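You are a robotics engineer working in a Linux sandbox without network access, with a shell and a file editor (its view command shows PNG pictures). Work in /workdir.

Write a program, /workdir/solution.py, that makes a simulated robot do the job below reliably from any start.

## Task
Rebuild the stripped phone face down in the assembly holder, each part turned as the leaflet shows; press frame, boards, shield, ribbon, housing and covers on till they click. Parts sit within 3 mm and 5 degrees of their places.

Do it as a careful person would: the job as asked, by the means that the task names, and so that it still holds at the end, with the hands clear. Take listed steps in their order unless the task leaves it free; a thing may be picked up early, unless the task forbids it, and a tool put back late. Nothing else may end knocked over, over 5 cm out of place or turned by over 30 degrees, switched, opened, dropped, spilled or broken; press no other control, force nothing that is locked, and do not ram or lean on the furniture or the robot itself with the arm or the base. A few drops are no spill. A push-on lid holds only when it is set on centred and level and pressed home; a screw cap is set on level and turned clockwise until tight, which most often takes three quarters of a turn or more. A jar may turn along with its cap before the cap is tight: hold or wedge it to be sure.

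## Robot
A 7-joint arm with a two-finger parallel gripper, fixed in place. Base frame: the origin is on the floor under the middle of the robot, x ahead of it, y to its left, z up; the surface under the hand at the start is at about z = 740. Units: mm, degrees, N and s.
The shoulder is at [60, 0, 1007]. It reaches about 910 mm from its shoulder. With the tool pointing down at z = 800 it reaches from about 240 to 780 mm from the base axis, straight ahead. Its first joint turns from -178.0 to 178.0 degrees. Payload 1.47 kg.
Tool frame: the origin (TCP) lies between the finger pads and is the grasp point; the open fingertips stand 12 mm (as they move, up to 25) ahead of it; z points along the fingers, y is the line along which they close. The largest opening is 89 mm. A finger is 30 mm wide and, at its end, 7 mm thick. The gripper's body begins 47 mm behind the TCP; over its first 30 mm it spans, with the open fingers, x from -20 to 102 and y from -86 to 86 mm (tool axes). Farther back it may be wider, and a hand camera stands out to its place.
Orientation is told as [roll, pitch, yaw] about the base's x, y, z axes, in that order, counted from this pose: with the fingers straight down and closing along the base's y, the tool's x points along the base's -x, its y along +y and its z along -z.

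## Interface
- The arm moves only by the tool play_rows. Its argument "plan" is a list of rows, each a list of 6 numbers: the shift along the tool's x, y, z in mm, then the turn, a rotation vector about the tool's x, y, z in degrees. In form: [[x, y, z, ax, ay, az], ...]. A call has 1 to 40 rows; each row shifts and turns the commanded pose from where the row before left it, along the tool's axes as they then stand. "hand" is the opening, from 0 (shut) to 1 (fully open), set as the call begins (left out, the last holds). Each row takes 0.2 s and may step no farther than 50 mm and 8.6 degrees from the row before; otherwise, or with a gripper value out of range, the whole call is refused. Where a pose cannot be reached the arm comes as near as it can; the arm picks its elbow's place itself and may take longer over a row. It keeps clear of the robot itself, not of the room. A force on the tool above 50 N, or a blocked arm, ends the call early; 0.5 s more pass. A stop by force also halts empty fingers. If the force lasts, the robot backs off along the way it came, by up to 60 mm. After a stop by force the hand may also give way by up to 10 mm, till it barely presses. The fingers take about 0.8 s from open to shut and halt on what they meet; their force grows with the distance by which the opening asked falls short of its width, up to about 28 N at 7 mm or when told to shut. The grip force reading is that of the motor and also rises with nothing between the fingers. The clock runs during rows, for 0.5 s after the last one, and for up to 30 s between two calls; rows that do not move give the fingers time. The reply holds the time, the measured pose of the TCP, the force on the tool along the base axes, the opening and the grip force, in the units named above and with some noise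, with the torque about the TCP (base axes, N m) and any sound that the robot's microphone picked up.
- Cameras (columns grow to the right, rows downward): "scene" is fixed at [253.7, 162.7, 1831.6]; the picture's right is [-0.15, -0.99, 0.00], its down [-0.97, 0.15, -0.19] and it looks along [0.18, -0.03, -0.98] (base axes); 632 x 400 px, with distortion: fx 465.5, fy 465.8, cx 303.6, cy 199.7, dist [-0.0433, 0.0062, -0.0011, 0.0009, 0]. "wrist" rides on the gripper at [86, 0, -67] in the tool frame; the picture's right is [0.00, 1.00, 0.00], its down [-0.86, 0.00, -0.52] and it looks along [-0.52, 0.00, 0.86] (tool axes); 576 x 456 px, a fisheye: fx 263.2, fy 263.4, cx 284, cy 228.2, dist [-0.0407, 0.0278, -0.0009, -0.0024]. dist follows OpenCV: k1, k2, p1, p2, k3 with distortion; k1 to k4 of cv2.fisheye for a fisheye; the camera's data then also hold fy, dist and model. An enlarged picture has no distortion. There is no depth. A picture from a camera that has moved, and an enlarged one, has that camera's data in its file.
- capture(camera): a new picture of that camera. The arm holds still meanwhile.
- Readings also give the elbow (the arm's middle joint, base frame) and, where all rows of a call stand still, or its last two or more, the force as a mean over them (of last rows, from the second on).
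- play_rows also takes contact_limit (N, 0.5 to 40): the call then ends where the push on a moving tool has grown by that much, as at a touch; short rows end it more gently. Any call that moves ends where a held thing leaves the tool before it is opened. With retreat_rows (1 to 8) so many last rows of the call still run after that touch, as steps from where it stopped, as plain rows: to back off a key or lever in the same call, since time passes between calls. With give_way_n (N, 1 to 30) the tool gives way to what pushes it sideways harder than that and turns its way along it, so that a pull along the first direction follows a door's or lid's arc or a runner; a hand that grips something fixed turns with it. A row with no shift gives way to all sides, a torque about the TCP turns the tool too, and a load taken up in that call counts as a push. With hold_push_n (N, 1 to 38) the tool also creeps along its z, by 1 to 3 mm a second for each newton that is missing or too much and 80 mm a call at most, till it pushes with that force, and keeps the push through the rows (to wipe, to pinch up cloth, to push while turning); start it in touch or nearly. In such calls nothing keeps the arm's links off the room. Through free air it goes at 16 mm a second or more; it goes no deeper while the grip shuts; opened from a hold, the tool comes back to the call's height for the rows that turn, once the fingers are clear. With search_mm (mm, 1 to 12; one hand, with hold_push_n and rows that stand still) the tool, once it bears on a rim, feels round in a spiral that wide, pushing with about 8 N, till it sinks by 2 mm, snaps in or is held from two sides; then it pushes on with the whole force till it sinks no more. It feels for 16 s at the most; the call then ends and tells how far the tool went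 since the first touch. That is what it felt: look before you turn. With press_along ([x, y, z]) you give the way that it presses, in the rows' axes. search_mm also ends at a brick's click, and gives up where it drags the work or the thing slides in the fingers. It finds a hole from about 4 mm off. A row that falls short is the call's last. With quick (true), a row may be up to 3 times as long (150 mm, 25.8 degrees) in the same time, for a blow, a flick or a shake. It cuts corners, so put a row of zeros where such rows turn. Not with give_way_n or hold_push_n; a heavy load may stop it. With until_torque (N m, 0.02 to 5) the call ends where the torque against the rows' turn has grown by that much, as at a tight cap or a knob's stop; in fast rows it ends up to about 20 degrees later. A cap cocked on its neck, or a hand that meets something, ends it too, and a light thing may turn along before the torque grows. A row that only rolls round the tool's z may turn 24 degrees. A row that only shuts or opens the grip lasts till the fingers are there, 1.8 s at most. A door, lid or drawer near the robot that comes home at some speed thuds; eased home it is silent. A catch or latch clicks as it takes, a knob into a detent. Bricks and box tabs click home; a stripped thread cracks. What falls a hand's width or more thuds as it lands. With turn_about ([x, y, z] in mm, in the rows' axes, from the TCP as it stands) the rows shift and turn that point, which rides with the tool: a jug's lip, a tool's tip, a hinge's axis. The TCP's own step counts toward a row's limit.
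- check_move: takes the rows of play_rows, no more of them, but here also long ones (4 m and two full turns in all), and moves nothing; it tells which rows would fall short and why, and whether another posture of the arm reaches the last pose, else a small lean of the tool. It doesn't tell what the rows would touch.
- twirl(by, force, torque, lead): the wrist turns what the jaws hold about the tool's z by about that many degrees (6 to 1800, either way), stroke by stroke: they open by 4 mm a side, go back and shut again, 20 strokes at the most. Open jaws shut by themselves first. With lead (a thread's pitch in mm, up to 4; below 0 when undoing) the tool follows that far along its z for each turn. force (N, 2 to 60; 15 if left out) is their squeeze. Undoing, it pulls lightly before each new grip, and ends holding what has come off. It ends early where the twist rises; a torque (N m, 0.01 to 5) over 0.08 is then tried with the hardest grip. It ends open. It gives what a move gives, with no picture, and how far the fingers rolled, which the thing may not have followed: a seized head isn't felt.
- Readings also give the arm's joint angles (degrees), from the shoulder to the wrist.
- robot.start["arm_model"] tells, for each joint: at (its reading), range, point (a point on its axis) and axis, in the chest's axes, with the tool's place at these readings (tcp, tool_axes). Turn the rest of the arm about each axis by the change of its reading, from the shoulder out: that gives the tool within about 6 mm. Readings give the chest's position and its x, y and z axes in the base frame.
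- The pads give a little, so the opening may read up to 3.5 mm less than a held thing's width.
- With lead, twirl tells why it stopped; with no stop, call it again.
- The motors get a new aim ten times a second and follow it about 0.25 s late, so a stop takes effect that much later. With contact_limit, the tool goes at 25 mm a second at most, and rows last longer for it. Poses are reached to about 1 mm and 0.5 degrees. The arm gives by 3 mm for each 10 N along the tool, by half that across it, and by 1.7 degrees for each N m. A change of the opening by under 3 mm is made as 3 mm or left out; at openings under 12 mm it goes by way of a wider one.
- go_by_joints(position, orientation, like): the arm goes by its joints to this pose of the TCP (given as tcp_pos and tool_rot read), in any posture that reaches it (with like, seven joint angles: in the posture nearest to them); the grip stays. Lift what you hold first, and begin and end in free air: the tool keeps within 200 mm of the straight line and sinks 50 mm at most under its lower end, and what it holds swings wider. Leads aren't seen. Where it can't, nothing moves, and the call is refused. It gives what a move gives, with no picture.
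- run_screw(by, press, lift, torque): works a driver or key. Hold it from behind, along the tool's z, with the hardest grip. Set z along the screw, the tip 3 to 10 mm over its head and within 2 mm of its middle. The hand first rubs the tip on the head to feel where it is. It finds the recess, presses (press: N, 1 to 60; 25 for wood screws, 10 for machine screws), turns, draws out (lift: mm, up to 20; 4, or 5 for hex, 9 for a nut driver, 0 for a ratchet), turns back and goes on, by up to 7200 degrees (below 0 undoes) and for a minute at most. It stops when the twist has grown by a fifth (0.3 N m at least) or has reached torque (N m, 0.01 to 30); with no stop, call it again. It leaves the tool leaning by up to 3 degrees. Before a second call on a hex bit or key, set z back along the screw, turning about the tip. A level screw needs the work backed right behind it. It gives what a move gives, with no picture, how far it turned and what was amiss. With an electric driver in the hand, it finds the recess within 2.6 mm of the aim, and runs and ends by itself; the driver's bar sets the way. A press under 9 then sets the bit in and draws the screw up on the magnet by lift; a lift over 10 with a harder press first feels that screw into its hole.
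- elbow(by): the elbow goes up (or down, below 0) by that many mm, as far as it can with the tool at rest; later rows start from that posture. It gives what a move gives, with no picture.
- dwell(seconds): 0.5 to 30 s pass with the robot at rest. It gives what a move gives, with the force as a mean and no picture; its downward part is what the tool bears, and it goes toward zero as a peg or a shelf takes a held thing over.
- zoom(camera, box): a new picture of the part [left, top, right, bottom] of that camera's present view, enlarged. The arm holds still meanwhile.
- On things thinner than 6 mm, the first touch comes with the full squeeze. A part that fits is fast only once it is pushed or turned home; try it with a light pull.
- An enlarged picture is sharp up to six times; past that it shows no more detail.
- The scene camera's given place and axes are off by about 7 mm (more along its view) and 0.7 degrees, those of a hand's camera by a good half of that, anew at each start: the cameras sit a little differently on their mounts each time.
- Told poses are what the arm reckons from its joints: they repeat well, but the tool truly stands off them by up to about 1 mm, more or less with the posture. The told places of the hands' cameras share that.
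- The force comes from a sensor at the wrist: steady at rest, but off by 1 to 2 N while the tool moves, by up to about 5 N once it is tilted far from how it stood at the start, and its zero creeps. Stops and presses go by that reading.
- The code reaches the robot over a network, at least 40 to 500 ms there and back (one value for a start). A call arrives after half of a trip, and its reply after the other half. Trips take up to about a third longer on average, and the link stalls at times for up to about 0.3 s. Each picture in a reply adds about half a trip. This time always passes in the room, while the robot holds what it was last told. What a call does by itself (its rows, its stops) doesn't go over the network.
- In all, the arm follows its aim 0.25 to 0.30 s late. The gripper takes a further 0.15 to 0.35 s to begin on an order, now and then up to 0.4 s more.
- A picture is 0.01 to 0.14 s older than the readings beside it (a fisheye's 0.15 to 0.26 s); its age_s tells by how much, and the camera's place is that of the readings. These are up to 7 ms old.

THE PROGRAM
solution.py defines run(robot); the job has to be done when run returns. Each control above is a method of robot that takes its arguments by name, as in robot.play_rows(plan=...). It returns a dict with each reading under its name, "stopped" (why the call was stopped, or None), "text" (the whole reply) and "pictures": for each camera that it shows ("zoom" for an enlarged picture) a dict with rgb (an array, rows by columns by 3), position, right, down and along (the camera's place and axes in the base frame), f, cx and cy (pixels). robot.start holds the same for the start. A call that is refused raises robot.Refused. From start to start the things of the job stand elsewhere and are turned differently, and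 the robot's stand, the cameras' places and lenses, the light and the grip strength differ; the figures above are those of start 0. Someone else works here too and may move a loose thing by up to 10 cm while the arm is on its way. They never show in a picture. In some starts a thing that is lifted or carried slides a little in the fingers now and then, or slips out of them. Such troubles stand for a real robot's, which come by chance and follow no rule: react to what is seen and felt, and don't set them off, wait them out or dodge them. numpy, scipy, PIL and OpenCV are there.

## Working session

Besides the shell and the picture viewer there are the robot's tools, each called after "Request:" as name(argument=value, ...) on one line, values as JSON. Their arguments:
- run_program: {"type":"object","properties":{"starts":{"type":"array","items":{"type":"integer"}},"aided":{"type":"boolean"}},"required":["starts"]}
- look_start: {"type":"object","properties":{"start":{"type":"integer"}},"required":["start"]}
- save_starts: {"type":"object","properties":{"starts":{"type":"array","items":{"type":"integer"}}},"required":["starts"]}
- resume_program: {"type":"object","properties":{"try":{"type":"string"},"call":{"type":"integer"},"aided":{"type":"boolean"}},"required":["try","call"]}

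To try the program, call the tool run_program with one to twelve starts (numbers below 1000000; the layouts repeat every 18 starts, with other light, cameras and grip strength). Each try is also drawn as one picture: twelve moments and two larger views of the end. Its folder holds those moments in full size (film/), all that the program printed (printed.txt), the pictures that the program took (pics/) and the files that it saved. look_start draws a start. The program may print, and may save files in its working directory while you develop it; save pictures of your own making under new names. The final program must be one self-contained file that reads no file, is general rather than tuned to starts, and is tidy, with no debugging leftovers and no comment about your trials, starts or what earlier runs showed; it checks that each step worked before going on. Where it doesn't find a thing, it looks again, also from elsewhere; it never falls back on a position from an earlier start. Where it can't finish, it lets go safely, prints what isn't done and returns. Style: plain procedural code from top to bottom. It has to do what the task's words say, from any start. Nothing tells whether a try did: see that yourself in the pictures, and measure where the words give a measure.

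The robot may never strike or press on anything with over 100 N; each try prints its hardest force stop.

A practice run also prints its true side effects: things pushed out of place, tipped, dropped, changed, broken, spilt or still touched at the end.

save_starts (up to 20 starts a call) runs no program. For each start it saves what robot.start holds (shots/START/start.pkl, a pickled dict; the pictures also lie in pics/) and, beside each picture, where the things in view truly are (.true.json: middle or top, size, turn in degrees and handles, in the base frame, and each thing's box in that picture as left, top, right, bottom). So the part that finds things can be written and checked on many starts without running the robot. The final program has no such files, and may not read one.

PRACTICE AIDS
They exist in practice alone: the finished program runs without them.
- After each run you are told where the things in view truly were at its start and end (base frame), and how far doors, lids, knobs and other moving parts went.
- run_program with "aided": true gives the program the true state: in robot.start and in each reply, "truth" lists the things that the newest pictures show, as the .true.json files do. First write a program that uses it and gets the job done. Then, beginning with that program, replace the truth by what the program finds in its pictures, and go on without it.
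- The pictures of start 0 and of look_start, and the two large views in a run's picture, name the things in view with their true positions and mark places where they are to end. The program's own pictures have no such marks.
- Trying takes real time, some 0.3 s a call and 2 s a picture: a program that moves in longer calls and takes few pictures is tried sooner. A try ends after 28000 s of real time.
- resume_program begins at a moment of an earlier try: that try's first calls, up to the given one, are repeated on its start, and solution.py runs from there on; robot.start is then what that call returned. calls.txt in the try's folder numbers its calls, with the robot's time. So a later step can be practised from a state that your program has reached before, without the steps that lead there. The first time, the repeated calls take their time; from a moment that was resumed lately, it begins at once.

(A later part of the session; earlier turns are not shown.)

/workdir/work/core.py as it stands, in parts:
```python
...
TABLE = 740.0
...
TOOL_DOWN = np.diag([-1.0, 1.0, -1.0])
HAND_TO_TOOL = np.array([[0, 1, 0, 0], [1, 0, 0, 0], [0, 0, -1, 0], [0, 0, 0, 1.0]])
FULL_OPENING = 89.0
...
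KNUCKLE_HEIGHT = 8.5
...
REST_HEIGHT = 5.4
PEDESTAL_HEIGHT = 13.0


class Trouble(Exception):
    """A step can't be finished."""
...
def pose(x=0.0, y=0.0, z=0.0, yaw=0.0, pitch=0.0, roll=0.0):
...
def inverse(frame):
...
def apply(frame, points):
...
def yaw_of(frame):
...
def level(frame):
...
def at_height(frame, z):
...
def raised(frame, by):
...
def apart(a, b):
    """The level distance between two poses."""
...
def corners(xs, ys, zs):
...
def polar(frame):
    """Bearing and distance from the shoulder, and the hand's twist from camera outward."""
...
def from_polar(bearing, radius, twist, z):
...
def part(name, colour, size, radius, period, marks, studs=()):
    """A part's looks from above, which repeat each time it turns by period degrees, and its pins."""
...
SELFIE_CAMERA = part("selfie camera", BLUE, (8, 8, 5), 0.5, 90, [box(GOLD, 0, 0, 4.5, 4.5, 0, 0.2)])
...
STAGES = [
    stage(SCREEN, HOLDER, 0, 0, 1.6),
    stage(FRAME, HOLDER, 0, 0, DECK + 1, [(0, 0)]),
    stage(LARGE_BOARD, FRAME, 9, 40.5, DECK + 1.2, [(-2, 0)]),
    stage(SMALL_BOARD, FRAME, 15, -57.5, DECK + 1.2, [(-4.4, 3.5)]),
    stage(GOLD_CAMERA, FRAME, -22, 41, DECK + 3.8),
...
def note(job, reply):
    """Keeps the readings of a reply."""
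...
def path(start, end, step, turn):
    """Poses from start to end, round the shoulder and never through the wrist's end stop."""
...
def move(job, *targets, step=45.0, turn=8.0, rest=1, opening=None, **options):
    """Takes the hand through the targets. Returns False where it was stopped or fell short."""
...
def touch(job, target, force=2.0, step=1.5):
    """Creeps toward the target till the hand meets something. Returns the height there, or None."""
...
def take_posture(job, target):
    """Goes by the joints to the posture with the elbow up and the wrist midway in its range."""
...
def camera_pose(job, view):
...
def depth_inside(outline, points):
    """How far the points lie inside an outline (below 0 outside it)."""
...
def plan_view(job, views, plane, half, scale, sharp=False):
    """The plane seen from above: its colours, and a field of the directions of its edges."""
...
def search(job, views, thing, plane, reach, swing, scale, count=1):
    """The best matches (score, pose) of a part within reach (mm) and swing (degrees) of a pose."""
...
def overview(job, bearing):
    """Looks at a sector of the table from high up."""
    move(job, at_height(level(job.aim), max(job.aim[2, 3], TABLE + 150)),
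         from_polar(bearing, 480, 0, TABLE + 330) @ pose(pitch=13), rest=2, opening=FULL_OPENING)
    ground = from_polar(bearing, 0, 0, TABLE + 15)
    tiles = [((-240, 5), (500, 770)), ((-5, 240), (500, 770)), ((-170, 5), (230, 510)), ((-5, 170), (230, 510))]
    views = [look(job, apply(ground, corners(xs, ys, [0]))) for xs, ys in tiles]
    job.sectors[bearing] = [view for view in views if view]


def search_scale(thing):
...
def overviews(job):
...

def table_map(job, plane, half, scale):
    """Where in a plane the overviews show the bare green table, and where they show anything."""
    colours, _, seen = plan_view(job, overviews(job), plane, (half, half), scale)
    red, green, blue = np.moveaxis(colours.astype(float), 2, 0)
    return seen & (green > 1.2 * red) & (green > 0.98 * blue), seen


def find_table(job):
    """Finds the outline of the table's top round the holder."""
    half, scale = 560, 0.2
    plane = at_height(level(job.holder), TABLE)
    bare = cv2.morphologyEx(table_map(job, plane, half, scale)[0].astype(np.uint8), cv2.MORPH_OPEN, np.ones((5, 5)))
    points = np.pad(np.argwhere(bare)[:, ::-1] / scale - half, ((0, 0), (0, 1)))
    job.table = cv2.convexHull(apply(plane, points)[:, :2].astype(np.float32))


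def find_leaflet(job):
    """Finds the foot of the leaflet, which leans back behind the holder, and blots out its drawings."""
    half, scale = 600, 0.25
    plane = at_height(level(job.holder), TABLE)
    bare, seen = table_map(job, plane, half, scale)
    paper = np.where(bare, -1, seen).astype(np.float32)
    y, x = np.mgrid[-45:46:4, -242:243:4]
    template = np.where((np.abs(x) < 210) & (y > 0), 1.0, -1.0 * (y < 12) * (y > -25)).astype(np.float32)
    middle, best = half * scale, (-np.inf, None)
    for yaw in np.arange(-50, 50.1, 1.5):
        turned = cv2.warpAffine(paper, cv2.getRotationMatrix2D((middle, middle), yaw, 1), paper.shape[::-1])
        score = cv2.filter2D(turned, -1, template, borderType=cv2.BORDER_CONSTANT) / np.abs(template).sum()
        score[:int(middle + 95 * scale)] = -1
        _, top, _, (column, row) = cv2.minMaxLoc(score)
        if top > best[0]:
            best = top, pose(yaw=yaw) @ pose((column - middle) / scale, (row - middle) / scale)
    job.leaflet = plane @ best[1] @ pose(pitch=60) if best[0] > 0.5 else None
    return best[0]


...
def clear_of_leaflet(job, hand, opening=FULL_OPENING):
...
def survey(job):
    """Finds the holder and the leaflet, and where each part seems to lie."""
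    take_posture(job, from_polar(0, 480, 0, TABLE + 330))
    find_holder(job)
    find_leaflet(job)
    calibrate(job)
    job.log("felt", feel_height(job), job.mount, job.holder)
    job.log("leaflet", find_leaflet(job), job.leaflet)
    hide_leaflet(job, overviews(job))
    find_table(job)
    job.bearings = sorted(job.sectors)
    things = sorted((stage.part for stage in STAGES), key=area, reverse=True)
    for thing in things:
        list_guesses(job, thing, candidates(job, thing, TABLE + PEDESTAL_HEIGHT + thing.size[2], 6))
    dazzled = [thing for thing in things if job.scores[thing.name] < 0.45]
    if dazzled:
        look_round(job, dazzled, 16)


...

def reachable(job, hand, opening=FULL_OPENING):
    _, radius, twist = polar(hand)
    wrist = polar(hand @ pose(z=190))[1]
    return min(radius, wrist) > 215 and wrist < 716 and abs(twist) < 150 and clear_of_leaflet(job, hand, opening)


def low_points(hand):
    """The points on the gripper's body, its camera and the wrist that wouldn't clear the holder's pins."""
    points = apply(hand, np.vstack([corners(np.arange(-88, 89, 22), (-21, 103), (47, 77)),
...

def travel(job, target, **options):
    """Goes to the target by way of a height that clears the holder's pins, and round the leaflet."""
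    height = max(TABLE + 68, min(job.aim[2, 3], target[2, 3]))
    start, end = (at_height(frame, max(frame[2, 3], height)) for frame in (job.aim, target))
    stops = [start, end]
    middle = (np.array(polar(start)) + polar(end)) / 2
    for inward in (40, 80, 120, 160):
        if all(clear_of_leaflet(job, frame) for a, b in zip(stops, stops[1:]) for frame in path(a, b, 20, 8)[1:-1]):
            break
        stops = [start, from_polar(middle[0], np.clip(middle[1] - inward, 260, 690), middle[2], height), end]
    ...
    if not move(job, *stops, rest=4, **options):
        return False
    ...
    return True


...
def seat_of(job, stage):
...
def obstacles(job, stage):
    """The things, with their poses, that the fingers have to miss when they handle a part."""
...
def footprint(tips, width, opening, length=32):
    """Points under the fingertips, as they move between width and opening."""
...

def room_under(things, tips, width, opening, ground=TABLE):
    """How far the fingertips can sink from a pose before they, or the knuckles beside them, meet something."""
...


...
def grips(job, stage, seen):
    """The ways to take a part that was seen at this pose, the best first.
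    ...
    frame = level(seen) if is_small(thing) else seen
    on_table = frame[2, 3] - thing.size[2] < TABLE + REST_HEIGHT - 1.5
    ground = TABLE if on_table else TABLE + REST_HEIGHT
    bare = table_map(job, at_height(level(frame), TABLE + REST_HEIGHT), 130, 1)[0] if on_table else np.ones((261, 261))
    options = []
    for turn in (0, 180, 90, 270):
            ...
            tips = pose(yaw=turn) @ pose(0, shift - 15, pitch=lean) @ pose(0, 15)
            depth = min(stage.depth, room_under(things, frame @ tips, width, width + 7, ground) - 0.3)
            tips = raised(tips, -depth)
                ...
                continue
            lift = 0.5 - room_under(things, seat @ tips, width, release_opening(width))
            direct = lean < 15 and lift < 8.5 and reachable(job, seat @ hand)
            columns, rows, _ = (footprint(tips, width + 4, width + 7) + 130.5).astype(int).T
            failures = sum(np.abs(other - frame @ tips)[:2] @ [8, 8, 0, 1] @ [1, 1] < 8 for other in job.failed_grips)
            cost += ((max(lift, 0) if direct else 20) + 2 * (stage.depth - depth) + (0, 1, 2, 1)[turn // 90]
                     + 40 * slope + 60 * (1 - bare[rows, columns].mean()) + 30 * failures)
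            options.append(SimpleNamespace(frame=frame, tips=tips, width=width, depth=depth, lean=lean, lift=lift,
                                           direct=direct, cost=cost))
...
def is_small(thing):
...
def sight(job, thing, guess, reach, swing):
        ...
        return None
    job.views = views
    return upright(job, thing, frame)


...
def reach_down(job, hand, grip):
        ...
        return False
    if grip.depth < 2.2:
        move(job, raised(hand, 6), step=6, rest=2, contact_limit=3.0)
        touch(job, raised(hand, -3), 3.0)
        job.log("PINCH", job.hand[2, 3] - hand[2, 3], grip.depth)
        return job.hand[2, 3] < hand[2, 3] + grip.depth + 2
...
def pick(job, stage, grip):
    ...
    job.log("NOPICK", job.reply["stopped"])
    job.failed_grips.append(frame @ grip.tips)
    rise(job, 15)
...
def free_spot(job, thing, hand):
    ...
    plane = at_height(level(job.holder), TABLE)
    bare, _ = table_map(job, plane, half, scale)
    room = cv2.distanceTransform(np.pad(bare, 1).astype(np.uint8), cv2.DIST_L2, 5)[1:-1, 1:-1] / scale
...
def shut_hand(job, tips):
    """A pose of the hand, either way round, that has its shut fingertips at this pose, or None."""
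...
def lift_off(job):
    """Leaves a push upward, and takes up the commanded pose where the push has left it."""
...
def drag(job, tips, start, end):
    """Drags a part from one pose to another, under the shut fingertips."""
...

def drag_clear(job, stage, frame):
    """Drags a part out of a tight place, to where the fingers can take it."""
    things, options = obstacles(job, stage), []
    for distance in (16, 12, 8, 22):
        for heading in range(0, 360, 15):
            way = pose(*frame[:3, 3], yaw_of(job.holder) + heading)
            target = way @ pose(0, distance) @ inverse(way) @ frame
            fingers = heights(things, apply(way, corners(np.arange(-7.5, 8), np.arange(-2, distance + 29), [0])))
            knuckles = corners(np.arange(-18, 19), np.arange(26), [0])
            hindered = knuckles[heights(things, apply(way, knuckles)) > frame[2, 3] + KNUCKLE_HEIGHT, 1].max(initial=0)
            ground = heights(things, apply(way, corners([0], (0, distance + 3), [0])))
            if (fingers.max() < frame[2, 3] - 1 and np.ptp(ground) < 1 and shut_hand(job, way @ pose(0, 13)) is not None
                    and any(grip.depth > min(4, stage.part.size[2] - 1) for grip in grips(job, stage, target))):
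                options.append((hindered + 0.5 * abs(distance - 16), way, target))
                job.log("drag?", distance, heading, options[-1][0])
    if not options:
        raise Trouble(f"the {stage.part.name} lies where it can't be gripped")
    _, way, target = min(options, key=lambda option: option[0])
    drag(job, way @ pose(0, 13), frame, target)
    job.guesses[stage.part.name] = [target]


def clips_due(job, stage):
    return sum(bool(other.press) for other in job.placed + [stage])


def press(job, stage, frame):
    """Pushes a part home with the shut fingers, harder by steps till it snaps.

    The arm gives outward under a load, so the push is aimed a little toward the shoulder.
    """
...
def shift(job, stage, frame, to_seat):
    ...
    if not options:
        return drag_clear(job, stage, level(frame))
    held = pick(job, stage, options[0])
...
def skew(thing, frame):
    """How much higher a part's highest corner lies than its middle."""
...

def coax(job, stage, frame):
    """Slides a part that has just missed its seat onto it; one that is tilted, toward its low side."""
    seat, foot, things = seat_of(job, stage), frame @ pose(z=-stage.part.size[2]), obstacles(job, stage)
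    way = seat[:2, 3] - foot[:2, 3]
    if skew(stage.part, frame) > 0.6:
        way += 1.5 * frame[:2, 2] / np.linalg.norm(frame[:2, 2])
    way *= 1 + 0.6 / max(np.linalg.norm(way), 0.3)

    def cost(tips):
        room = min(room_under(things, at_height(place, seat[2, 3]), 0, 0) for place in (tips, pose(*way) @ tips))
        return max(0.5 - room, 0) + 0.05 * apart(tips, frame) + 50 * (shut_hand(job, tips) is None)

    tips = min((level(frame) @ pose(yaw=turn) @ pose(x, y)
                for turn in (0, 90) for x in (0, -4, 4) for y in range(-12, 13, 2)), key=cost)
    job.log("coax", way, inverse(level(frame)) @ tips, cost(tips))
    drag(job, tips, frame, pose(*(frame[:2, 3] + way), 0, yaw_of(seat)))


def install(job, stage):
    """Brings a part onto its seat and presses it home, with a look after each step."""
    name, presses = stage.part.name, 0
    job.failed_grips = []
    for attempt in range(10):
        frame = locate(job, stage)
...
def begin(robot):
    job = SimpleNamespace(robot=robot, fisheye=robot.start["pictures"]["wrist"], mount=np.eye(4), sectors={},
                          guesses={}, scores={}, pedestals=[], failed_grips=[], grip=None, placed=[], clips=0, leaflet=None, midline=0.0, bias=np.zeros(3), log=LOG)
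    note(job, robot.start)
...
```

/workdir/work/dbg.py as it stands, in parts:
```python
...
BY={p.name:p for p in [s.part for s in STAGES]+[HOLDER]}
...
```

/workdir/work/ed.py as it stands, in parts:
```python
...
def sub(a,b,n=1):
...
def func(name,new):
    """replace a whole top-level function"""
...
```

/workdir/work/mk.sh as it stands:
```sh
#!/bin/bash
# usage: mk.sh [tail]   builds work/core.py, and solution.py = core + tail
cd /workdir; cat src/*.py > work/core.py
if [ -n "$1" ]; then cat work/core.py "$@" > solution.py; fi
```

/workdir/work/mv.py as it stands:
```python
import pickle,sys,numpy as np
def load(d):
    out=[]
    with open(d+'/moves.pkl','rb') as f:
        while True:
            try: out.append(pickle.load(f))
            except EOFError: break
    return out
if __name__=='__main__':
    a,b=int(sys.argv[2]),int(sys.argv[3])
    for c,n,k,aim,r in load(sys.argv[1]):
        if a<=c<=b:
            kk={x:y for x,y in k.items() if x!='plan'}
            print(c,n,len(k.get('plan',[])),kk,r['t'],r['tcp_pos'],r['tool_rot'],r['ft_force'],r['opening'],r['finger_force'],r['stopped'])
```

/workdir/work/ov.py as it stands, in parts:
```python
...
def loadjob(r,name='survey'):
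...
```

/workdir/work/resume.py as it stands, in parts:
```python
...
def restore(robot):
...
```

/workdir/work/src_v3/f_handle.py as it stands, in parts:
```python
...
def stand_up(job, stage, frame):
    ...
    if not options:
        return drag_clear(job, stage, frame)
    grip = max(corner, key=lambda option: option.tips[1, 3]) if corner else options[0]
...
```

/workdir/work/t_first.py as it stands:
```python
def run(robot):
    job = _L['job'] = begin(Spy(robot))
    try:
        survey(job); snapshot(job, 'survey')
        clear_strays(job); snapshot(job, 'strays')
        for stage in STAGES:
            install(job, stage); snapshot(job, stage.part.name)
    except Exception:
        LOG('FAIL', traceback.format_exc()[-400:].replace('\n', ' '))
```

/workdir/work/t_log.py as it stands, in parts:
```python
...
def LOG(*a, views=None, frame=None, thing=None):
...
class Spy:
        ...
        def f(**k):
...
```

```bash
cd /workdir; cp -r src work/src_v5; cd work; cat > e6.py <<'E'
from ed import *
func('reachable','''
def reachable(job, hand, opening=FULL_OPENING):
    """Whether the arm reaches a pose without flipping its wrist, and clear of the leaflet."""
    _, radius, twist = polar(hand)
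    wrist = polar(hand @ pose(z=190))[1]
    return (min(radius, wrist) > 215 and wrist < 716 and radius - wrist < 0.3 * (wrist - 130) and abs(twist) < 150
            and clear_of_leaflet(job, hand, opening))
''')
sub('''def travel(job, target, **options):
    """Goes to the target by way of a height that clears the holder's pins, and round the leaflet."""
''','''def untangle(job):
    """Takes up the usual posture again, high over the table, where the arm has wound itself out of it."""
    bearing, joints = polar(job.hand)[0], job.reply["joint angles"]
    if joints[5] < 5 or max(abs(joints[0] - bearing), abs(joints[2]), abs(joints[4])) > 75:
        job.log("UNTANGLE", joints)
        high = from_polar(bearing, 480, 0, TABLE + 330)
        move(job, raised(job.aim, 100))
        move(job, from_polar(bearing, 480, polar(job.aim)[2], TABLE + 330))
        take_posture(job, high)


def travel(job, target, **options):
    """Goes to the target by way of a height that clears the holder's pins, and round the leaflet."""
    if job.grip is None:
        untangle(job)
''')
sub('''    """Looks at a sector of the table from high up."""
''','''    """Looks at a sector of the table from high up."""
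    untangle(job)
''')
func('table_map','''
def table_map(job, views, plane, half, scale):
    """Where in a plane the pictures show the bare green table, and where they show anything."""
    colours, _, seen = plan_view(job, views, plane, (half, half), scale)
    red, green, blue = np.moveaxis(colours.astype(float), 2, 0)
    return seen & (green > 1.2 * red) & (green > 0.98 * blue), seen
''')
sub('table_map(job, plane, half, scale)[0].astype','table_map(job, overviews(job), plane, half, scale)[0].astype')
sub('bare, seen = table_map(job, plane, half, scale)','bare, seen = table_map(job, overviews(job), plane, half, scale)')
sub('bare, _ = table_map(job, plane, half, scale)','bare, _ = table_map(job, overviews(job), plane, half, scale)')
func('heights','''
def map_ground(job, thing, frame):
    """Notes where the table is bare round a part that lies on it. Anywhere else a rest may stand."""
    plane = at_height(level(frame), TABLE + REST_HEIGHT / 2)
    job.ground = plane, np.zeros((2 * GROUND_REACH + 1,) * 2, bool)
    if frame[2, 3] - skew(thing, frame) - thing.size[2] < TABLE + REST_HEIGHT - 1.5:
        bare, seen = np.any([table_map(job, [view], plane, GROUND_REACH, 1) for view in job.views], 0)
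        bare = np.where(seen, bare, table_map(job, overviews(job), plane, GROUND_REACH, 1)[0])
        cells = np.moveaxis(np.indices(bare.shape)[::-1], 0, 2) - GROUND_REACH
        own = depth_inside(thing.outlines[0], cells) > -1.5 - 0.6 * thing.size[2]
        job.ground = plane, cv2.medianBlur((bare | own).astype(np.uint8), 5) > 0


def heights(job, things, points):
    """The height of the tallest thing at each point."""
    plane, bare = job.ground
    columns, rows, _ = np.clip(apply(inverse(plane), points) + GROUND_REACH + 0.5, 0, 2 * GROUND_REACH).astype(int).T
    tallest = TABLE + REST_HEIGHT * ~bare[rows, columns]
    for thing, frame in things:
        if np.linalg.norm(points[:, :2] - frame[:2, 3], axis=1).min() < np.linalg.norm(thing.size[:2]) / 2:
            local, height = apply(inverse(level(frame)), points), np.full(len(points), -np.inf)
            for outline in thing.outlines + thing.studs:
                height[depth_inside(outline, local) > 0] = outline.z if outline.colour else -np.inf
            tallest = np.maximum(tallest, frame[2, 3] + height)
    return tallest
''')
sub('PEDESTAL_HEIGHT = 13.0\n','PEDESTAL_HEIGHT = 13.0\nGROUND_REACH = 130\n')
func('room_under','''
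def room_under(job, things, tips, width, opening):
    """How far the fingertips can sink from a pose before they, or the knuckles beside them, meet something."""
    knuckles = footprint(tips @ pose(z=KNUCKLE_HEIGHT), width + 14, opening + 20, 26)
    points = np.vstack([footprint(tips, width, opening), knuckles])
    return (points[:, 2] - heights(job, things, points)).min()
''')
sub('''    on_table = frame[2, 3] - thing.size[2] < TABLE + REST_HEIGHT - 1.5
    ground = TABLE if on_table else TABLE + REST_HEIGHT
    bare = table_map(job, at_height(level(frame), TABLE + REST_HEIGHT), 130, 1)[0] if on_table else np.ones((261, 261))
''','')
sub('room_under(things, frame @ tips, width, width + 7, ground)','room_under(job, things, frame @ tips, width, width + 7)')
sub('room_under(things, seat @ tips','room_under(job, things, seat @ tips')
sub('''            columns, rows, _ = (footprint(tips, width + 4, width + 7) + 130.5).astype(int).T
            failures = sum(np.abs(other - frame @ tips)[:2] @ [8, 8, 0, 1] @ [1, 1] < 8 for other in job.failed_grips)
            cost += ((max(lift, 0) if direct else 20) + 2 * (stage.depth - depth) + (0, 1, 2, 1)[turn // 90]
                     + 40 * slope + 60 * (1 - bare[rows, columns].mean()) + 30 * failures)
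''','''            failures = sum(8 + 22 * (apart(failed.frame @ failed.tips, frame @ tips) < 8)
                           for failed in job.failed_grips if failed.lean == lean)
            cost += ((max(lift, 0) if direct else 20) + 2 * (stage.depth - depth) + (0, 1, 2, 1)[turn // 90]
                     + 40 * slope + failures)
''')
sub('job.failed_grips.append(frame @ grip.tips)','job.failed_grips.append(grip)')
sub('''    job.views = views
''','''    job.views = views
    map_ground(job, thing, frame)
''')
sub('''    if grip.depth < 2.2:
        move(job, raised(hand, 6), step=6, rest=2, contact_limit=3.0)
        touch(job, raised(hand, -3), 3.0)
''','''    if grip.depth < 3:
        move(job, raised(hand, 6), step=6, rest=2, contact_limit=3.0)
        touch(job, raised(hand, -3), 3.0)
''')
func('drag_clear','''
def drag_clear(job, stage, frame):
    """Drags a part out of a tight place, if it can to where the fingers can take it."""
    thing, things, options = stage.part, obstacles(job, stage), []
    top, foot = frame[2, 3] + skew(thing, frame), frame[2, 3] - skew(thing, frame) - thing.size[2]
    body = apply(frame, corners(*[np.linspace(-half, half, 7) for half in thing.size[:2] / 2], [0]))
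    for distance in (8, 12, 16, 22, 35, 55, 90):
        for heading in range(0, 360, 15):
            way = pose(*frame[:2, 3], top, yaw_of(job.holder) + heading)
            shift = pose(*way[:2, 1] * distance)
            fingers = heights(job, things, apply(way, corners(np.arange(-7.5, 8), np.arange(-2, distance + 29), [0])))
            knuckles = corners(np.arange(-18, 19), np.arange(26), [0])
            hindered = knuckles[heights(job, things, apply(way, knuckles)) > top + KNUCKLE_HEIGHT, 1].max(initial=0)
            ground = heights(job, things, np.vstack([body + way[:3, 1] * far for far in np.arange(distance, 2, -3)]))
            tried = sum(np.allclose(other[:2, :2], way[:2, :2], atol=0.5) for other in job.drags)
            cost = (hindered + 0.3 * abs(distance - 16) + 40 * max(0, fingers.max() - top + 1) + 20 * tried
                    + 150 * np.mean(ground > foot + 2.5))
            if shut_hand(job, way @ pose(0, 13)) is not None:
                options.append((cost, way, at_height(shift @ level(frame), ground[:len(body)].max() + thing.size[2])))
    if not options:
        raise Trouble(f"the {thing.name} lies out of reach")
    options.sort(key=lambda option: option[0])
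    roomy = (option for option in options[:40] if option[0] < options[0][0] + 40
             and any(grip.depth > min(4, thing.size[2] - 1) for grip in grips(job, stage, option[2])))
    cost, way, target = next(roomy, options[0])
    job.log("drag?", cost, options[0][0], inverse(job.holder) @ way, inverse(job.holder) @ target)
    job.drags.append(way)
    drag(job, way @ pose(0, 13), frame, target)
    job.guesses[thing.name] = [target]
''')
sub('return drag_clear(job, stage, level(frame))','return drag_clear(job, stage, frame)')
sub('    job.failed_grips = []\n','    job.failed_grips, job.drags = [], []\n')
sub('failed_grips=[], ','failed_grips=[], drags=[], ')
func('coax','''
def coax(job, stage, frame):
    """Slides a part that has just missed its seat onto it; one that is tilted, by its high edge toward its low side."""
    thing, seat, things = stage.part, seat_of(job, stage), obstacles(job, stage)
    way, anchor = seat[:2, 3] - (frame @ pose(z=-thing.size[2]))[:2, 3], level(frame)
    if skew(thing, frame) > 0.6:
        downhill = frame[:2, 2] / np.linalg.norm(frame[:2, 2])
        way, anchor = way + 1.5 * downhill, pose(*-5 * downhill) @ anchor
    way *= 1 + 0.6 / max(np.linalg.norm(way), 0.3)

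    def cost(tips):
        room = min(room_under(job, things, at_height(place, seat[2, 3] + 0.5), 0, 0) for place in (tips, pose(*way) @ tips))
        return max(0.5 - room, 0) + 0.05 * apart(tips, anchor) + 50 * (shut_hand(job, tips) is None)

    tips = min((anchor @ pose(yaw=turn) @ pose(x, y)
                for turn in (0, 90) for x in (0, -3, 3) for y in range(-10, 11, 2)), key=cost)
    job.log("coax", way, inverse(level(frame)) @ tips, cost(tips))
    drag(job, tips, frame, pose(*(frame[:2, 3] + way), 0, yaw_of(seat)))
''')
E
python3 e6.py; cd ..; python3 work/resume.py 038_start1 ear_speaker
cat > work/t_coax.py <<'E'
def run(robot):
    job = restore(robot); job.aim = job.hand.copy(); job.drags = []
    stage = [s for s in STAGES if s.part is SELFIE_CAMERA][0]
    job.guesses[stage.part.name] = [seat_of(job, stage)]
    try: install(job, stage)
    except Exception: LOG('FAIL', traceback.format_exc()[-400:])
E
work/mk.sh work/t_log.py work/t_state.py work/t_coax.py; python3 -c "import solution"
```

```text
 438  1026 SNAP ear speaker
```

Request:
resume_program(try="038_start1", call=473, aided=true)

```text
start 1: the program ran to its end; ended at 1304 s after 86 calls; force stops 0; side effects: none; picture: runs/039_start1/film.png
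truly, at the start (base frame, mm): copper backed screen middle [530.0, 261.0, 754.0], turned -94.0 degrees; large camera module middle [437.0, 166.0, 756.0], turned -76.0 degrees; gold camera module middle [447.0, 124.0, 756.0], turned -76.0 degrees; blue selfie camera middle [376.0, -27.0, 753.0], turned -85.0 degrees; red ear speaker middle [406.0, 114.0, 755.0], turned -76.0 degrees; round vibration motor middle [355.0, 147.0, 755.0], turned -76.0 degrees; black loudspeaker middle [314.0, 137.0, 756.0], turned -76.0 degrees; yellow headphone jack middle [365.0, 104.0, 756.0], turned -76.0 degrees; white pouch battery middle [379.0, -163.0, 755.0], turned -77.0 degrees; pocketed middle frame middle [537.0, 361.0, 756.0], turned -94.0 degrees; large teal circuit board middle [513.0, -114.0, 754.0], turned -77.0 degrees; small teal port board middle [464.0, -125.0, 755.0], turned -77.0 degrees; silver shield can middle [325.0, 94.0, 754.0], turned -76.0 degrees; orange ribbon link middle [501.0, -162.0, 753.0], turned -77.0 degrees; black inner housing middle [467.0, -274.0, 752.0], turned -96.0 degrees; steel blue back plate middle [457.0, -373.0, 754.0], turned -96.0 degrees
truly, at the end (base frame, mm): copper backed screen middle [447.0, -25.0, 759.0], turned -90.0 degrees; large camera module middle [506.0, -3.0, 764.0], turned 89.0 degrees; gold camera module middle [489.0, -3.0, 764.0], turned -91.0 degrees; blue selfie camera middle [510.0, -23.0, 765.0], turned -90.0 degrees; red ear speaker middle [509.0, -43.0, 764.0], turned -90.0 degrees; round vibration motor middle [355.0, 147.0, 755.0], turned -76.0 degrees; black loudspeaker middle [314.0, 137.0, 756.0], turned -76.0 degrees; yellow headphone jack middle [365.0, 104.0, 756.0], turned -76.0 degrees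; white pouch battery middle [379.0, -163.0, 755.0], turned -77.0 degrees; pocketed middle frame middle [447.0, -25.0, 763.0], turned -90.0 degrees; large teal circuit board middle [584.0, 164.0, 741.0], turned 95.0 degrees; small teal port board middle [388.0, -40.0, 765.0], turned -94.0 degrees; silver shield can middle [325.0, 94.0, 754.0], turned -76.0 degrees; orange ribbon link middle [501.0, -162.0, 753.0], turned -77.0 degrees; black inner housing middle [467.0, -274.0, 752.0], turned -96.0 degrees; steel blue back plate middle [457.0, -373.0, 754.0], turned -96.0 degrees
```

```bash
cd /workdir; grep -v -E "spot|base|settle|inspect|sight" runs/039_start1/log.txt | cut -c1-150 | head -30; python3 work/sv.py 039_start1 s=430 1r 2r
```

```text
   0  1093 UNTANGLE [-124.2, -19.8, 121.0, 131.0, 25.6, 41.5, -21.3]
   5  1104 UNTANGLE [-118.7, -19.2, 114.8, 130.6, 25.1, 43.9, 48.7]
  10  1114 placed selfie camera 0 (-0.52 0.01 0.14 | -0.14 | -0.0 21.2) 0 TRUE tilt 20 z [761.0, 769.0] yaw -0.0 at [-4. 62.]
  10  1114 coax [-0.01 -4.44] (-2.00 -8.00 0.00 | -0.00 | 0.0 0.0) 0.43
  12  1121 touched 1.11
  13  1123 dragged 0.51 [0.2, 0.8, 2.1]
  18  1134 placed selfie camera 1 (-0.55 0.00 0.11 | -0.28 | -0.3 21.3) 0 TRUE tilt 20 z [761.0, 769.0] yaw 0.1 at [-4. 62.]
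  18  1134 coax [ 0.02 -4.47] (-2.00 -8.06 0.00 | 0.00 | 0.0 0.0) 0.43
  20  1141 touched 1.34
  21  1143 dragged 0.24 [0.6, 0.3, 1.8]
  26  1154 placed selfie camera 2 (-0.50 0.01 0.17 | -0.42 | -0.0 21.3) 0 TRUE tilt 20 z [761.0, 769.0] yaw -0.0 at [-4. 62.]
  26  1154 coax [-0.04 -4.41] (-2.00 -7.99 0.00 | 0.00 | 0.0 0.0) 0.43
  28  1160 touched 1.13
  29  1162 dragged 0.53 [0.8, 1.0, 2.6]
  34  1173 placed selfie camera 3 (-0.50 -0.02 0.12 | -0.33 | 0.1 21.3) 0 TRUE tilt 19 z [761.0, 769.0] yaw 0.1 at [-4. 62.]
  34  1173 coax [-0.02 -4.42] (-2.00 -7.98 0.00 | -0.00 | 0.0 0.0) 0.43
  36  1180 touched 1.27
  37  1182 dragged 0.57 [-0.2, 1.1, 3.1]
  42  1193 placed selfie camera 4 (-0.47 -0.01 0.14 | -0.41 | 0.0 21.4) 0 TRUE tilt 19 z [761.0, 769.0] yaw 0.2 at [-4. 63.]
  42  1193 coax [-0.05 -4.4 ] (-2.00 -7.97 0.00 | -0.00 | 0.0 0.0) 0.43
  44  1200 touched 1.29
  45  1203 dragged 0.49 [0.4, 0.7, 2.4]
  50  1214 placed selfie camera 5 (-0.27 0.09 0.37 | -0.28 | -0.2 20.1) 0 TRUE tilt 19 z [761.0, 769.0] yaw 0.2 at [-4. 62.]
  50  1214 coax [-0.13 -4.09] (-5.00 -8.02 0.00 | -0.00 | 0.0 0.0) 0.40
  52  1220 touched 1.09
  53  1222 dragged 0.59 [0.6, 0.8, 2.9]
  58  1233 placed selfie camera 6 (-0.42 -0.01 0.10 | 0.12 | -0.0 18.5) 0 TRUE tilt 19 z [761.0, 769.0] yaw 0.3 at [-4. 62.]
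  58  1233 coax [ 0.01 -4.11] (-5.00 -8.01 0.00 | -0.00 | 0.0 0.0) 0.40
  60  1240 touched 1.24
  61  1242 dragged 1.24 [0.2, 0.9, 3.2]
```

View /workdir/work/t.png

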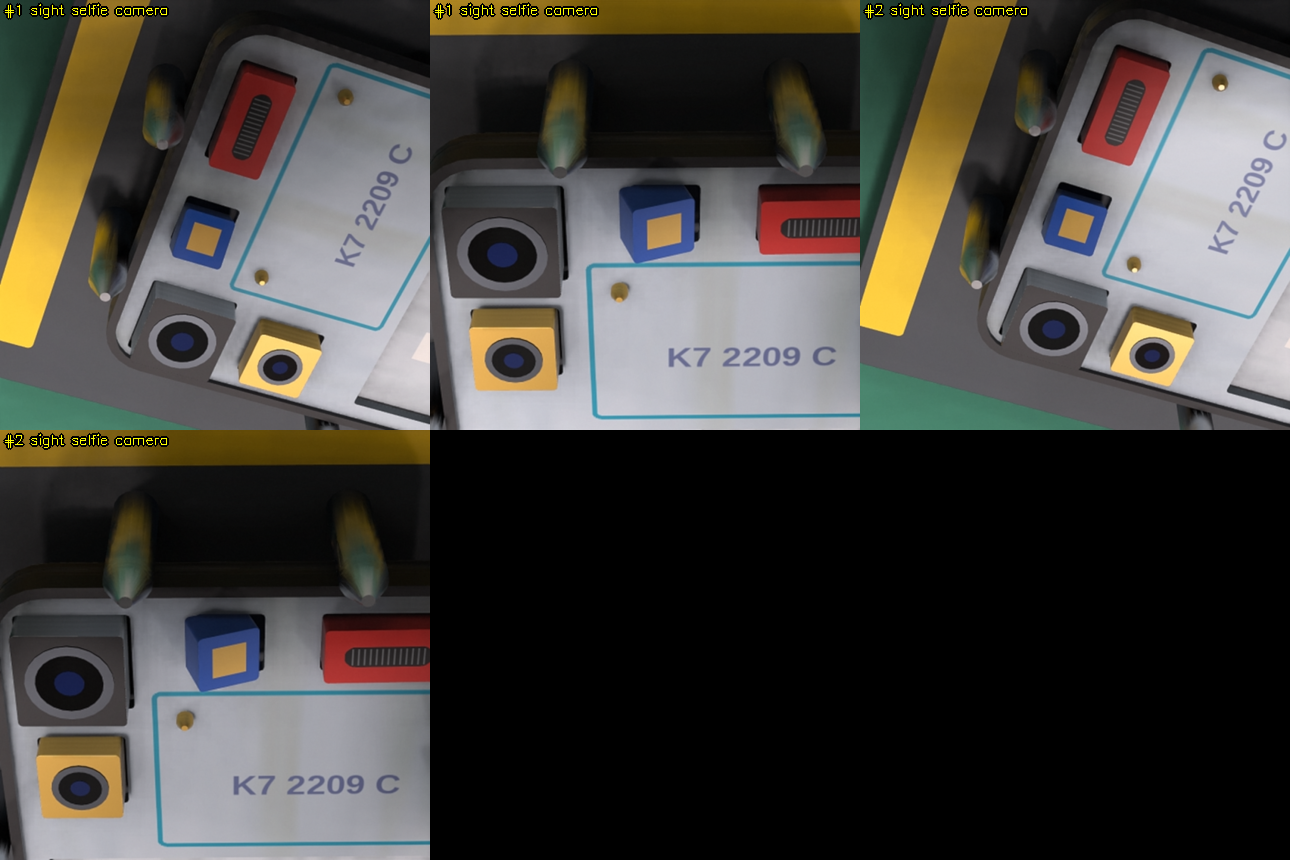

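```bash
cd /workdir; python3 - <<'E'
import sys,numpy as np
sys.path.insert(0,'work')
from mv import load
for c,n,k,aim,r in load('runs/039_start1')[:9]: print(c,n,k.get('like'),r['t'],r['tcp_pos'],r['tool_rot'],r['joint angles'],r['elbow'])
M=load('runs/038_start1')
for c,n,k,aim,r in M:
    if c<473 and (c%25==0 or c<4): print(c,np.round(r['tcp_pos']),np.round(r['joint angles']),np.round(r['elbow']))
E
```

```text
1 play_rows None 1094.7 [509.6, -24.1, 916.8] [0.2, -0.1, 179.9] [-108.4, 1.2, 105.7, 126.0, -1.7, 54.4, -1.6] [111.0, -7.9, 1300.2]
2 play_rows None 1096.9 [538.7, -25.0, 1070.8] [-0.3, 0.0, 180.0] [-107.6, -0.1, 104.4, 99.9, 0.3, 80.1, -3.2] [112.9, -2.8, 1300.3]
3 go_by_joints [-2.96152710983624, 10, 0, 100, 0, 60, -0.0] 1099.8 [539.7, -23.6, 1069.9] [-0.1, 0.0, 177.2] [-111.6, -0.6, 108.4, 99.8, 0.7, 80.0, -0.6] [114.0, 0.1, 1300.1]
4 play_rows None 1103.7 [508.9, -24.1, 831.8] [0.1, 0.3, 110.0] [-118.7, -19.2, 114.8, 130.6, 25.1, 43.9, 48.7] [158.1, 80.0, 1276.1]
6 play_rows None 1105.9 [509.4, -24.1, 931.8] [0.1, 0.3, 110.0] [-103.5, 7.3, 102.4, 124.6, -8.9, 57.3, 73.8] [104.1, -37.1, 1299.0]
7 play_rows None 1108.1 [539.8, -25.4, 1070.4] [0.1, 0.3, 110.1] [-100.5, -2.0, 96.5, 99.7, 1.6, 80.1, 65.6] [114.0, 6.1, 1300.0]
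8 go_by_joints [-3.173101446105093, 10, 0, 100, 0, 60, -0.0] 1111.1 [539.5, -25.8, 1070.4] [-0.3, 0.2, 176.9] [-95.7, -0.3, 92.3, 100.0, 0.6, 79.8, -0.4] [113.1, -1.0, 1299.8]
9 play_rows None 1114.3 [508.4, -23.8, 816.6] [0.3, -0.3, -179.7] [-63.5, 20.9, 61.1, 130.8, -28.0, 42.5, 17.2] [158.0, -94.1, 1271.7]
11 play_rows None 1118.7 [501.4, -21.7, 799.3] [0.3, -0.3, 179.8] [-62.5, 22.7, 59.5, 132.5, -31.4, 40.3, 20.3] [164.0, -101.1, 1266.9]
1 [ 540.    0. 1070.] [ -8.   0.   8. 100.   0.  80.  -0.] [ 113.    0. 1300.]
2 [ 540.    0. 1070.] [ -8. -10.   8. 115.   2.  62.  -1.] [  59.    7. 1305.]
25 [432.  -7. 890.] [  4. -13.  -5. 144.  -2.  49. -75.] [  47.   -5. 1304.]
50 [481.  71. 766.] [  8.  14.   2. 137.  -2.  29.  12.] [ 182.   18. 1278.]
75 [448. -25. 825.] [  2.  -1.  -6. 145.  -0.  36.  66.] [ 106.   -4. 1301.]
100 [556. 290. 799.] [ 33.  32.  -3. 102.   2.  46.  29.] [ 229.  105. 1228.]
125 [448. -25. 814.] [  8.   1. -11. 145.   0.  34.  -4.] [ 116.   -3. 1299.]
150 [487. -34. 794.] [-11.  10.   6. 137.  -2.  33. -93.] [ 161.  -13. 1287.]
250 [534.  89. 822.] [  5.  15.   5. 124.  -2.  41.  -9.] [ 184.   16. 1277.]
275 [577. 152. 771.] [ 46.  31. -32. 138. -21. -21.  37.] [ 211.  114. 1237.]
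300 [581. 155. 846.] [-24.  30.  46. 108. -27.  53.  28.] [ 239.  -40. 1242.]
325 [578. 158. 771.] [ -11.   28.   24.  124. -116.   13.  113.] [ 241.  -13. 1243.]
350 [448. 123. 808.] [-57.  17.  73. 140. -26.  38.  21.] [ 155.  -55. 1284.]
400 [463. 139. 782.] [-27.  12.  42. 146. -35.  16.  39.] [ 163.  -13. 1286.]
450 [496. -23. 947.] [-76. -15.  69. 125.  16.  61. -12.] [  94.   67. 1295.]
```

```bash
cd /workdir/work; cat > e7.py <<'E'
from ed import *
func('untangle','''
def untangle(job):
    """Takes up the usual posture again, high over the table, where the arm has wound itself out of it."""
    bearing, joints = polar(job.hand)[0], job.reply["joint angles"]
    if joints[5] < 5 or max(abs(joints[0] - bearing), abs(joints[2]), abs(joints[4])) > 75:
        move(job, raised(job.aim, 100))
        move(job, from_polar(bearing, 480, polar(job.aim)[2], TABLE + 330))
        take_posture(job, bearing)
        job.log("UNTANGLE", joints, job.reply["joint angles"])
''')
func('take_posture','''
def take_posture(job, bearing):
    """Goes by the joints to the posture with the elbow up and the wrist midway in its range."""
    tool = from_polar(bearing, 340, 0, TABLE + 330) @ HAND_TO_TOOL
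    angles = Rotation.from_matrix(tool[:3, :3] @ TOOL_DOWN).as_euler("xyz", degrees=True)
    note(job, job.robot.go_by_joints(position=(tool[:3, 3] - job.bias).tolist(), orientation=angles.tolist(),
                                     like=[float(bearing), -28, 0, 122, 0, 86, 0]))
    job.aim = job.hand.copy()
''')
sub('take_posture(job, from_polar(0, 480, 0, TABLE + 330))','take_posture(job, 0)')
sub('''def coax(job, stage, frame):''','''def prod(job, stage, frame):
    """Pushes a part that rides on its pocket's rim toward its low side, with the corner of the leaning fingers.

    Returns whether there was room for that.
    """
    thing, things, seat = stage.part, obstacles(job, stage), seat_of(job, stage)
    uphill = pose(*frame[:3, 3], np.degrees(np.arctan2(frame[0, 2], -frame[1, 2])))
    edge = np.abs(uphill[:3, 1] @ frame[:3, :2]) @ thing.size[:2] / 2
    needed = (frame @ pose(z=-thing.size[2]) - seat)[:3, 3] @ uphill[:3, 1]
    options = []
    for aside in (0, -2, 2, -4, 4):
        start, end = (uphill @ pose(aside, edge + y, 0, pitch=20) @ pose(0, 15) for y in (4.5, 0.5 - max(needed, 1)))
        depth = min(3.0, *(room_under(job, things, tips, 0, 0) - 0.3 for tips in (start, end)))
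        hands = [shut_hand(job, raised(tips, -depth)) for tips in (start, end)]
        if depth + skew(thing, frame) > 1.5 and all(hand is not None for hand in hands):
            options.append((0.1 * abs(aside) - depth, hands))
    job.log("prod", edge, needed, [o[0] for o in options])
    if not options:
        return False
    start, end = min(options, key=lambda option: option[0])[1]
    if travel(job, raised(start, 18), opening=0):
        touch(job, start, 2.0, 3.0)
        job.log("prod down", inverse(start) @ job.hand, bool(job.reply["stopped"]))
        touch(job, at_height(end, job.aim[2, 3]), 3.0, 1.0)
        job.log("prod end", inverse(end) @ job.hand, bool(job.reply["stopped"]), job.reply["ft_force"])
    lift_off(job)
    return True


def coax(job, stage, frame):''')
sub('''            coax(job, stage, frame)
''','''            if not (is_small(stage.part) and skew(stage.part, off) > 0.6 and attempt % 3 < 2 and prod(job, stage, frame)):
                coax(job, stage, frame)
''')
E
python3 e7.py; cd ..; work/mk.sh work/t_log.py work/t_state.py work/t_coax.py; python3 -c "import solution"
```

```text
(no output)
```

Request:
resume_program(try="038_start1", call=473, aided=true)

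```text
start 1: the program ran to its end; ended at 1133 s after 15 calls; force stops 0; side effects: none; picture: runs/040_start1/film.png
truly, at the start (base frame, mm): copper backed screen middle [530.0, 261.0, 754.0], turned -94.0 degrees; large camera module middle [437.0, 166.0, 756.0], turned -76.0 degrees; gold camera module middle [447.0, 124.0, 756.0], turned -76.0 degrees; blue selfie camera middle [376.0, -27.0, 753.0], turned -85.0 degrees; red ear speaker middle [406.0, 114.0, 755.0], turned -76.0 degrees; round vibration motor middle [355.0, 147.0, 755.0], turned -76.0 degrees; black loudspeaker middle [314.0, 137.0, 756.0], turned -76.0 degrees; yellow headphone jack middle [365.0, 104.0, 756.0], turned -76.0 degrees; white pouch battery middle [379.0, -163.0, 755.0], turned -77.0 degrees; pocketed middle frame middle [537.0, 361.0, 756.0], turned -94.0 degrees; large teal circuit board middle [513.0, -114.0, 754.0], turned -77.0 degrees; small teal port board middle [464.0, -125.0, 755.0], turned -77.0 degrees; silver shield can middle [325.0, 94.0, 754.0], turned -76.0 degrees; orange ribbon link middle [501.0, -162.0, 753.0], turned -77.0 degrees; black inner housing middle [467.0, -274.0, 752.0], turned -96.0 degrees; steel blue back plate middle [457.0, -373.0, 754.0], turned -96.0 degrees
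truly, at the end (base frame, mm): copper backed screen middle [447.0, -25.0, 759.0], turned -90.0 degrees; large camera module middle [506.0, -3.0, 764.0], turned 89.0 degrees; gold camera module middle [489.0, -3.0, 764.0], turned -90.0 degrees; blue selfie camera middle [510.0, -24.0, 764.0], turned -90.0 degrees; red ear speaker middle [509.0, -43.0, 764.0], turned -89.0 degrees; black loudspeaker middle [314.0, 137.0, 756.0], turned -76.0 degrees; yellow headphone jack middle [365.0, 104.0, 756.0], turned -76.0 degrees; white pouch battery middle [379.0, -163.0, 755.0], turned -77.0 degrees; pocketed middle frame middle [447.0, -25.0, 763.0], turned -90.0 degrees; large teal circuit board middle [584.0, 164.0, 741.0], turned 95.0 degrees; small teal port board middle [390.0, -40.0, 765.0], turned -89.0 degrees; silver shield can middle [325.0, 94.0, 754.0], turned -76.0 degrees; orange ribbon link middle [501.0, -162.0, 753.0], turned -77.0 degrees; black inner housing middle [467.0, -274.0, 752.0], turned -96.0 degrees; steel blue back plate middle [457.0, -373.0, 754.0], turned -96.0 degrees; twin lens cover middle [275.0, 105.0, 755.0], turned -76.0 degrees
```

```bash
cd /workdir; grep -v -E "spot|base|settle|inspect|sight" runs/040_start1/log.txt | cut -c1-150 | head -30
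```

```text
   3  1100 UNTANGLE [-124.2, -19.8, 121.0, 131.0, 25.6, 41.5, -21.3] [-6.5, -27.0, 2.8, 125.6, 1.3, 81.5, -1.1]
   7  1108 placed selfie camera 0 (-0.24 0.14 0.50 | -0.00 | -0.4 20.1) 0 TRUE tilt 20 z [761.0, 769.0] yaw -0.0 at [-4. 62.]
   7  1108 prod 3.81 1.96 [np.float64(-1.5377705753596274), np.float64(-1.3377705753596274), np.float64(-1.1377705753596272)]
   9  1117 prod down (0.39 -0.13 -0.30 | 0.25 | 0.2 -0.2) False
  10  1119 prod end (0.30 0.81 -0.53 | 0.16 | 0.2 -0.2) False [-0.6, 1.8, 0.7]
  15  1133 placed selfie camera 1 (-0.23 0.23 -0.67 | 0.21 | 0.0 0.1) 0 TRUE tilt 0 z [761.0, 766.0] yaw 0.1 at [-2. 63.]
```

```bash
cd /workdir; cat work/dbg.py | head -20; cat > work/ly.py <<'E'
import sys;sys.path.insert(0,'/workdir/work')
from ov import *
import re,time
cases=[]
for d in sorted(glob.glob('/workdir/runs/038_*')):
    for l in open(d+'/log.txt'):
        m=re.search(r'LANDED ([a-z ]+) TRUE tilt (\d+) z \[(\S+), (\S+)\] yaw (\S+) at \[\s*(\S+)\s+(\S+?)\s*\] #(\d+)',l)
        if m and int(m.group(2))>15 and BY[m.group(1)].size.max()<50: cases.append((d.split('/')[-1],m.group(1),*map(float,m.groups()[1:7]),int(m.group(8))))
def lies(thing):
    width, length, height = thing.size
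    L = [((width, height, length), 0), ((length, height, width), 90)][:1 if width == length else 2]
    return [(part(thing.name, thing.outlines[0].colour, size, thing.outlines[0].radius if turn is None else 0.3, 180, []),turn) for size,turn in L+[((max(width, length), min(width, length), height), None)]]
if __name__=='__main__':
  for run,name,tilt,z0,z1,yaw,x,y,n in cases:
    job=loadjob(run,'strays');d=pickle.load(open(f'/workdir/runs/{run}/v{n:03d}.pkl','rb'));view=SimpleNamespace(**d['views'][0])
    true=apply(job.holder,[x,y,0]);true[2]=z1
    eye=camera_pose(job,view)[:3,3];out=[]
    for block,turn in [(BY[name],'up')]+(lies(BY[name]) if is_small(BY[name]) else []):
        z=TABLE+8+block.size[2];plane=pose(*view.hand[:2,3],z,yaw_of(view.hand))
        p=eye+(true-eye)*(z-eye[2])/(true[2]-eye[2])
        ms=search(job,[view],block,plane,125,180,search_scale(block),10)
        r=[i for i,(s,f) in enumerate(ms) if np.hypot(*(f[:2,3]-p[:2]))<7]
        out.append('%s:%s(%.2f|%.2f)'%(turn,r[0] if r else '-',ms[r[0]][0] if r else 0,ms[0][0]))
    print(run[4:],n,name,tilt,z0,z1,'%.0f'%np.hypot(*(true[:2]-view.hand[:2,3])),' '.join(out))
E
work/mk.sh work/t_log.py work/t_first.py; time python3 work/ly.py
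```

```text
import sys;sys.path.insert(0,'/workdir/work')
from core import *
import pickle,time,glob,json
np.set_printoptions(precision=2,suppress=True,linewidth=200)
BY={p.name:p for p in [s.part for s in STAGES]+[HOLDER]}
def fmt(T): 
    l=inverse(level(T))@T;r=np.degrees(turn_of(l))
    return '(%.2f %.2f %.2f | %.2f | %.1f %.1f)'%(*T[:3,3],yaw_of(T),r[0],r[1])
def overlay(job,view,outlines,T,size=576,gam=1.0,crop=True):
    k=2
    im=((view.rgb/255.)**gam*255).astype(np.uint8)
    im=cv2.resize(im,None,fx=k,fy=k,interpolation=cv2.INTER_CUBIC)
    fr=cv2.resize(view.free,None,fx=k,fy=k,interpolation=cv2.INTER_NEAREST)
    cs,_=cv2.findContours(1-fr,cv2.RETR_LIST,cv2.CHAIN_APPROX_SIMPLE);cv2.drawContours(im,cs,-1,(0,0,255),1)
    if T is not None:
        m=edge_model(outlines,np.clip(sum(o.half.sum() for o in outlines) / 80, 0.4, 2))
        m2,ok,px,_,_=find_edges(job,view,m,T,.3)
        uv=(project(job,view,apply(T,m2[:,:3]))+.5)*k-.5
        for p,o in zip(uv,ok): cv2.circle(im,(int(round(p[0])),int(round(p[1]))),2,(0,255,0) if o else (255,0,0),-1)
        if crop and len(uv):
start0 7 selfie camera 180.0 740.0 745.0 3 up:-(0.00|0.22) 0:0(0.52|0.52) None:0(0.89|0.89)
start0 53 headphone jack 180.0 740.0 745.0 5 up:0(0.91|0.91) 0:0(0.58|0.58) 90:0(0.78|0.78) None:0(0.93|0.93)
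start1 26 small board 179.0 763.0 768.0 14 up:-(0.00|0.26)
start1 79 loudspeaker 90.0 740.0 751.0 57 up:-(0.00|0.25) 0:6(0.53|0.56) 90:2(0.52|0.54) None:-(0.00|0.85)
start10 57 ear speaker 90.0 766.0 774.0 17 up:0(0.46|0.46) 0:0(0.91|0.91) 90:0(0.68|0.68) None:0(0.68|0.68)
start10 103 headphone jack 41.0 740.0 748.0 101 up:0(0.72|0.72) 0:2(0.53|0.56) 90:0(0.67|0.67) None:0(0.74|0.74)
start12 61 vibration motor 92.0 738.0 751.0 58 up:-(0.00|0.26) 0:-(0.00|0.72) None:-(0.00|0.87)
start16 51 gold camera 90.0 740.0 751.0 53 up:-(0.00|0.32) 0:5(0.43|0.58) None:-(0.00|0.52)
start16 91 ear speaker 36.0 761.0 772.0 13 up:0(0.50|0.50) 0:0(0.78|0.78) 90:0(0.54|0.54) None:0(0.72|0.72)
start16 133 headphone jack 37.0 761.0 774.0 30 up:0(0.64|0.64) 0:2(0.40|0.73) 90:1(0.50|0.50) None:0(0.63|0.63)
start16 190 shield 180.0 745.0 748.0 33 up:0(0.80|0.80) 0:-(0.00|0.70) 90:-(0.00|0.69) None:0(0.89|0.89)
start17 22 small board 22.0 740.0 756.0 28 up:0(0.60|0.60)
start17 35 large camera 180.0 740.0 746.0 17 up:3(0.15|0.26) 0:-(0.00|0.68) None:1(0.80|0.85)
start17 57 selfie camera 90.0 765.0 773.0 28 up:-(0.00|0.20) 0:0(0.66|0.66) None:1(0.46|0.57)
start6 7 ear speaker 90.0 750.0 758.0 53 up:0(0.46|0.46) 0:0(0.79|0.79) 90:0(0.66|0.66) None:0(0.62|0.62)
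start9 22 small board 26.0 740.0 758.0 15 up:0(0.39|0.39)
start9 49 large camera 180.0 740.0 746.0 59 up:6(0.16|0.31) 0:-(0.00|0.68) None:0(0.86|0.86)
real	0m18.320s
user	0m18.146s
sys	0m0.357s
```

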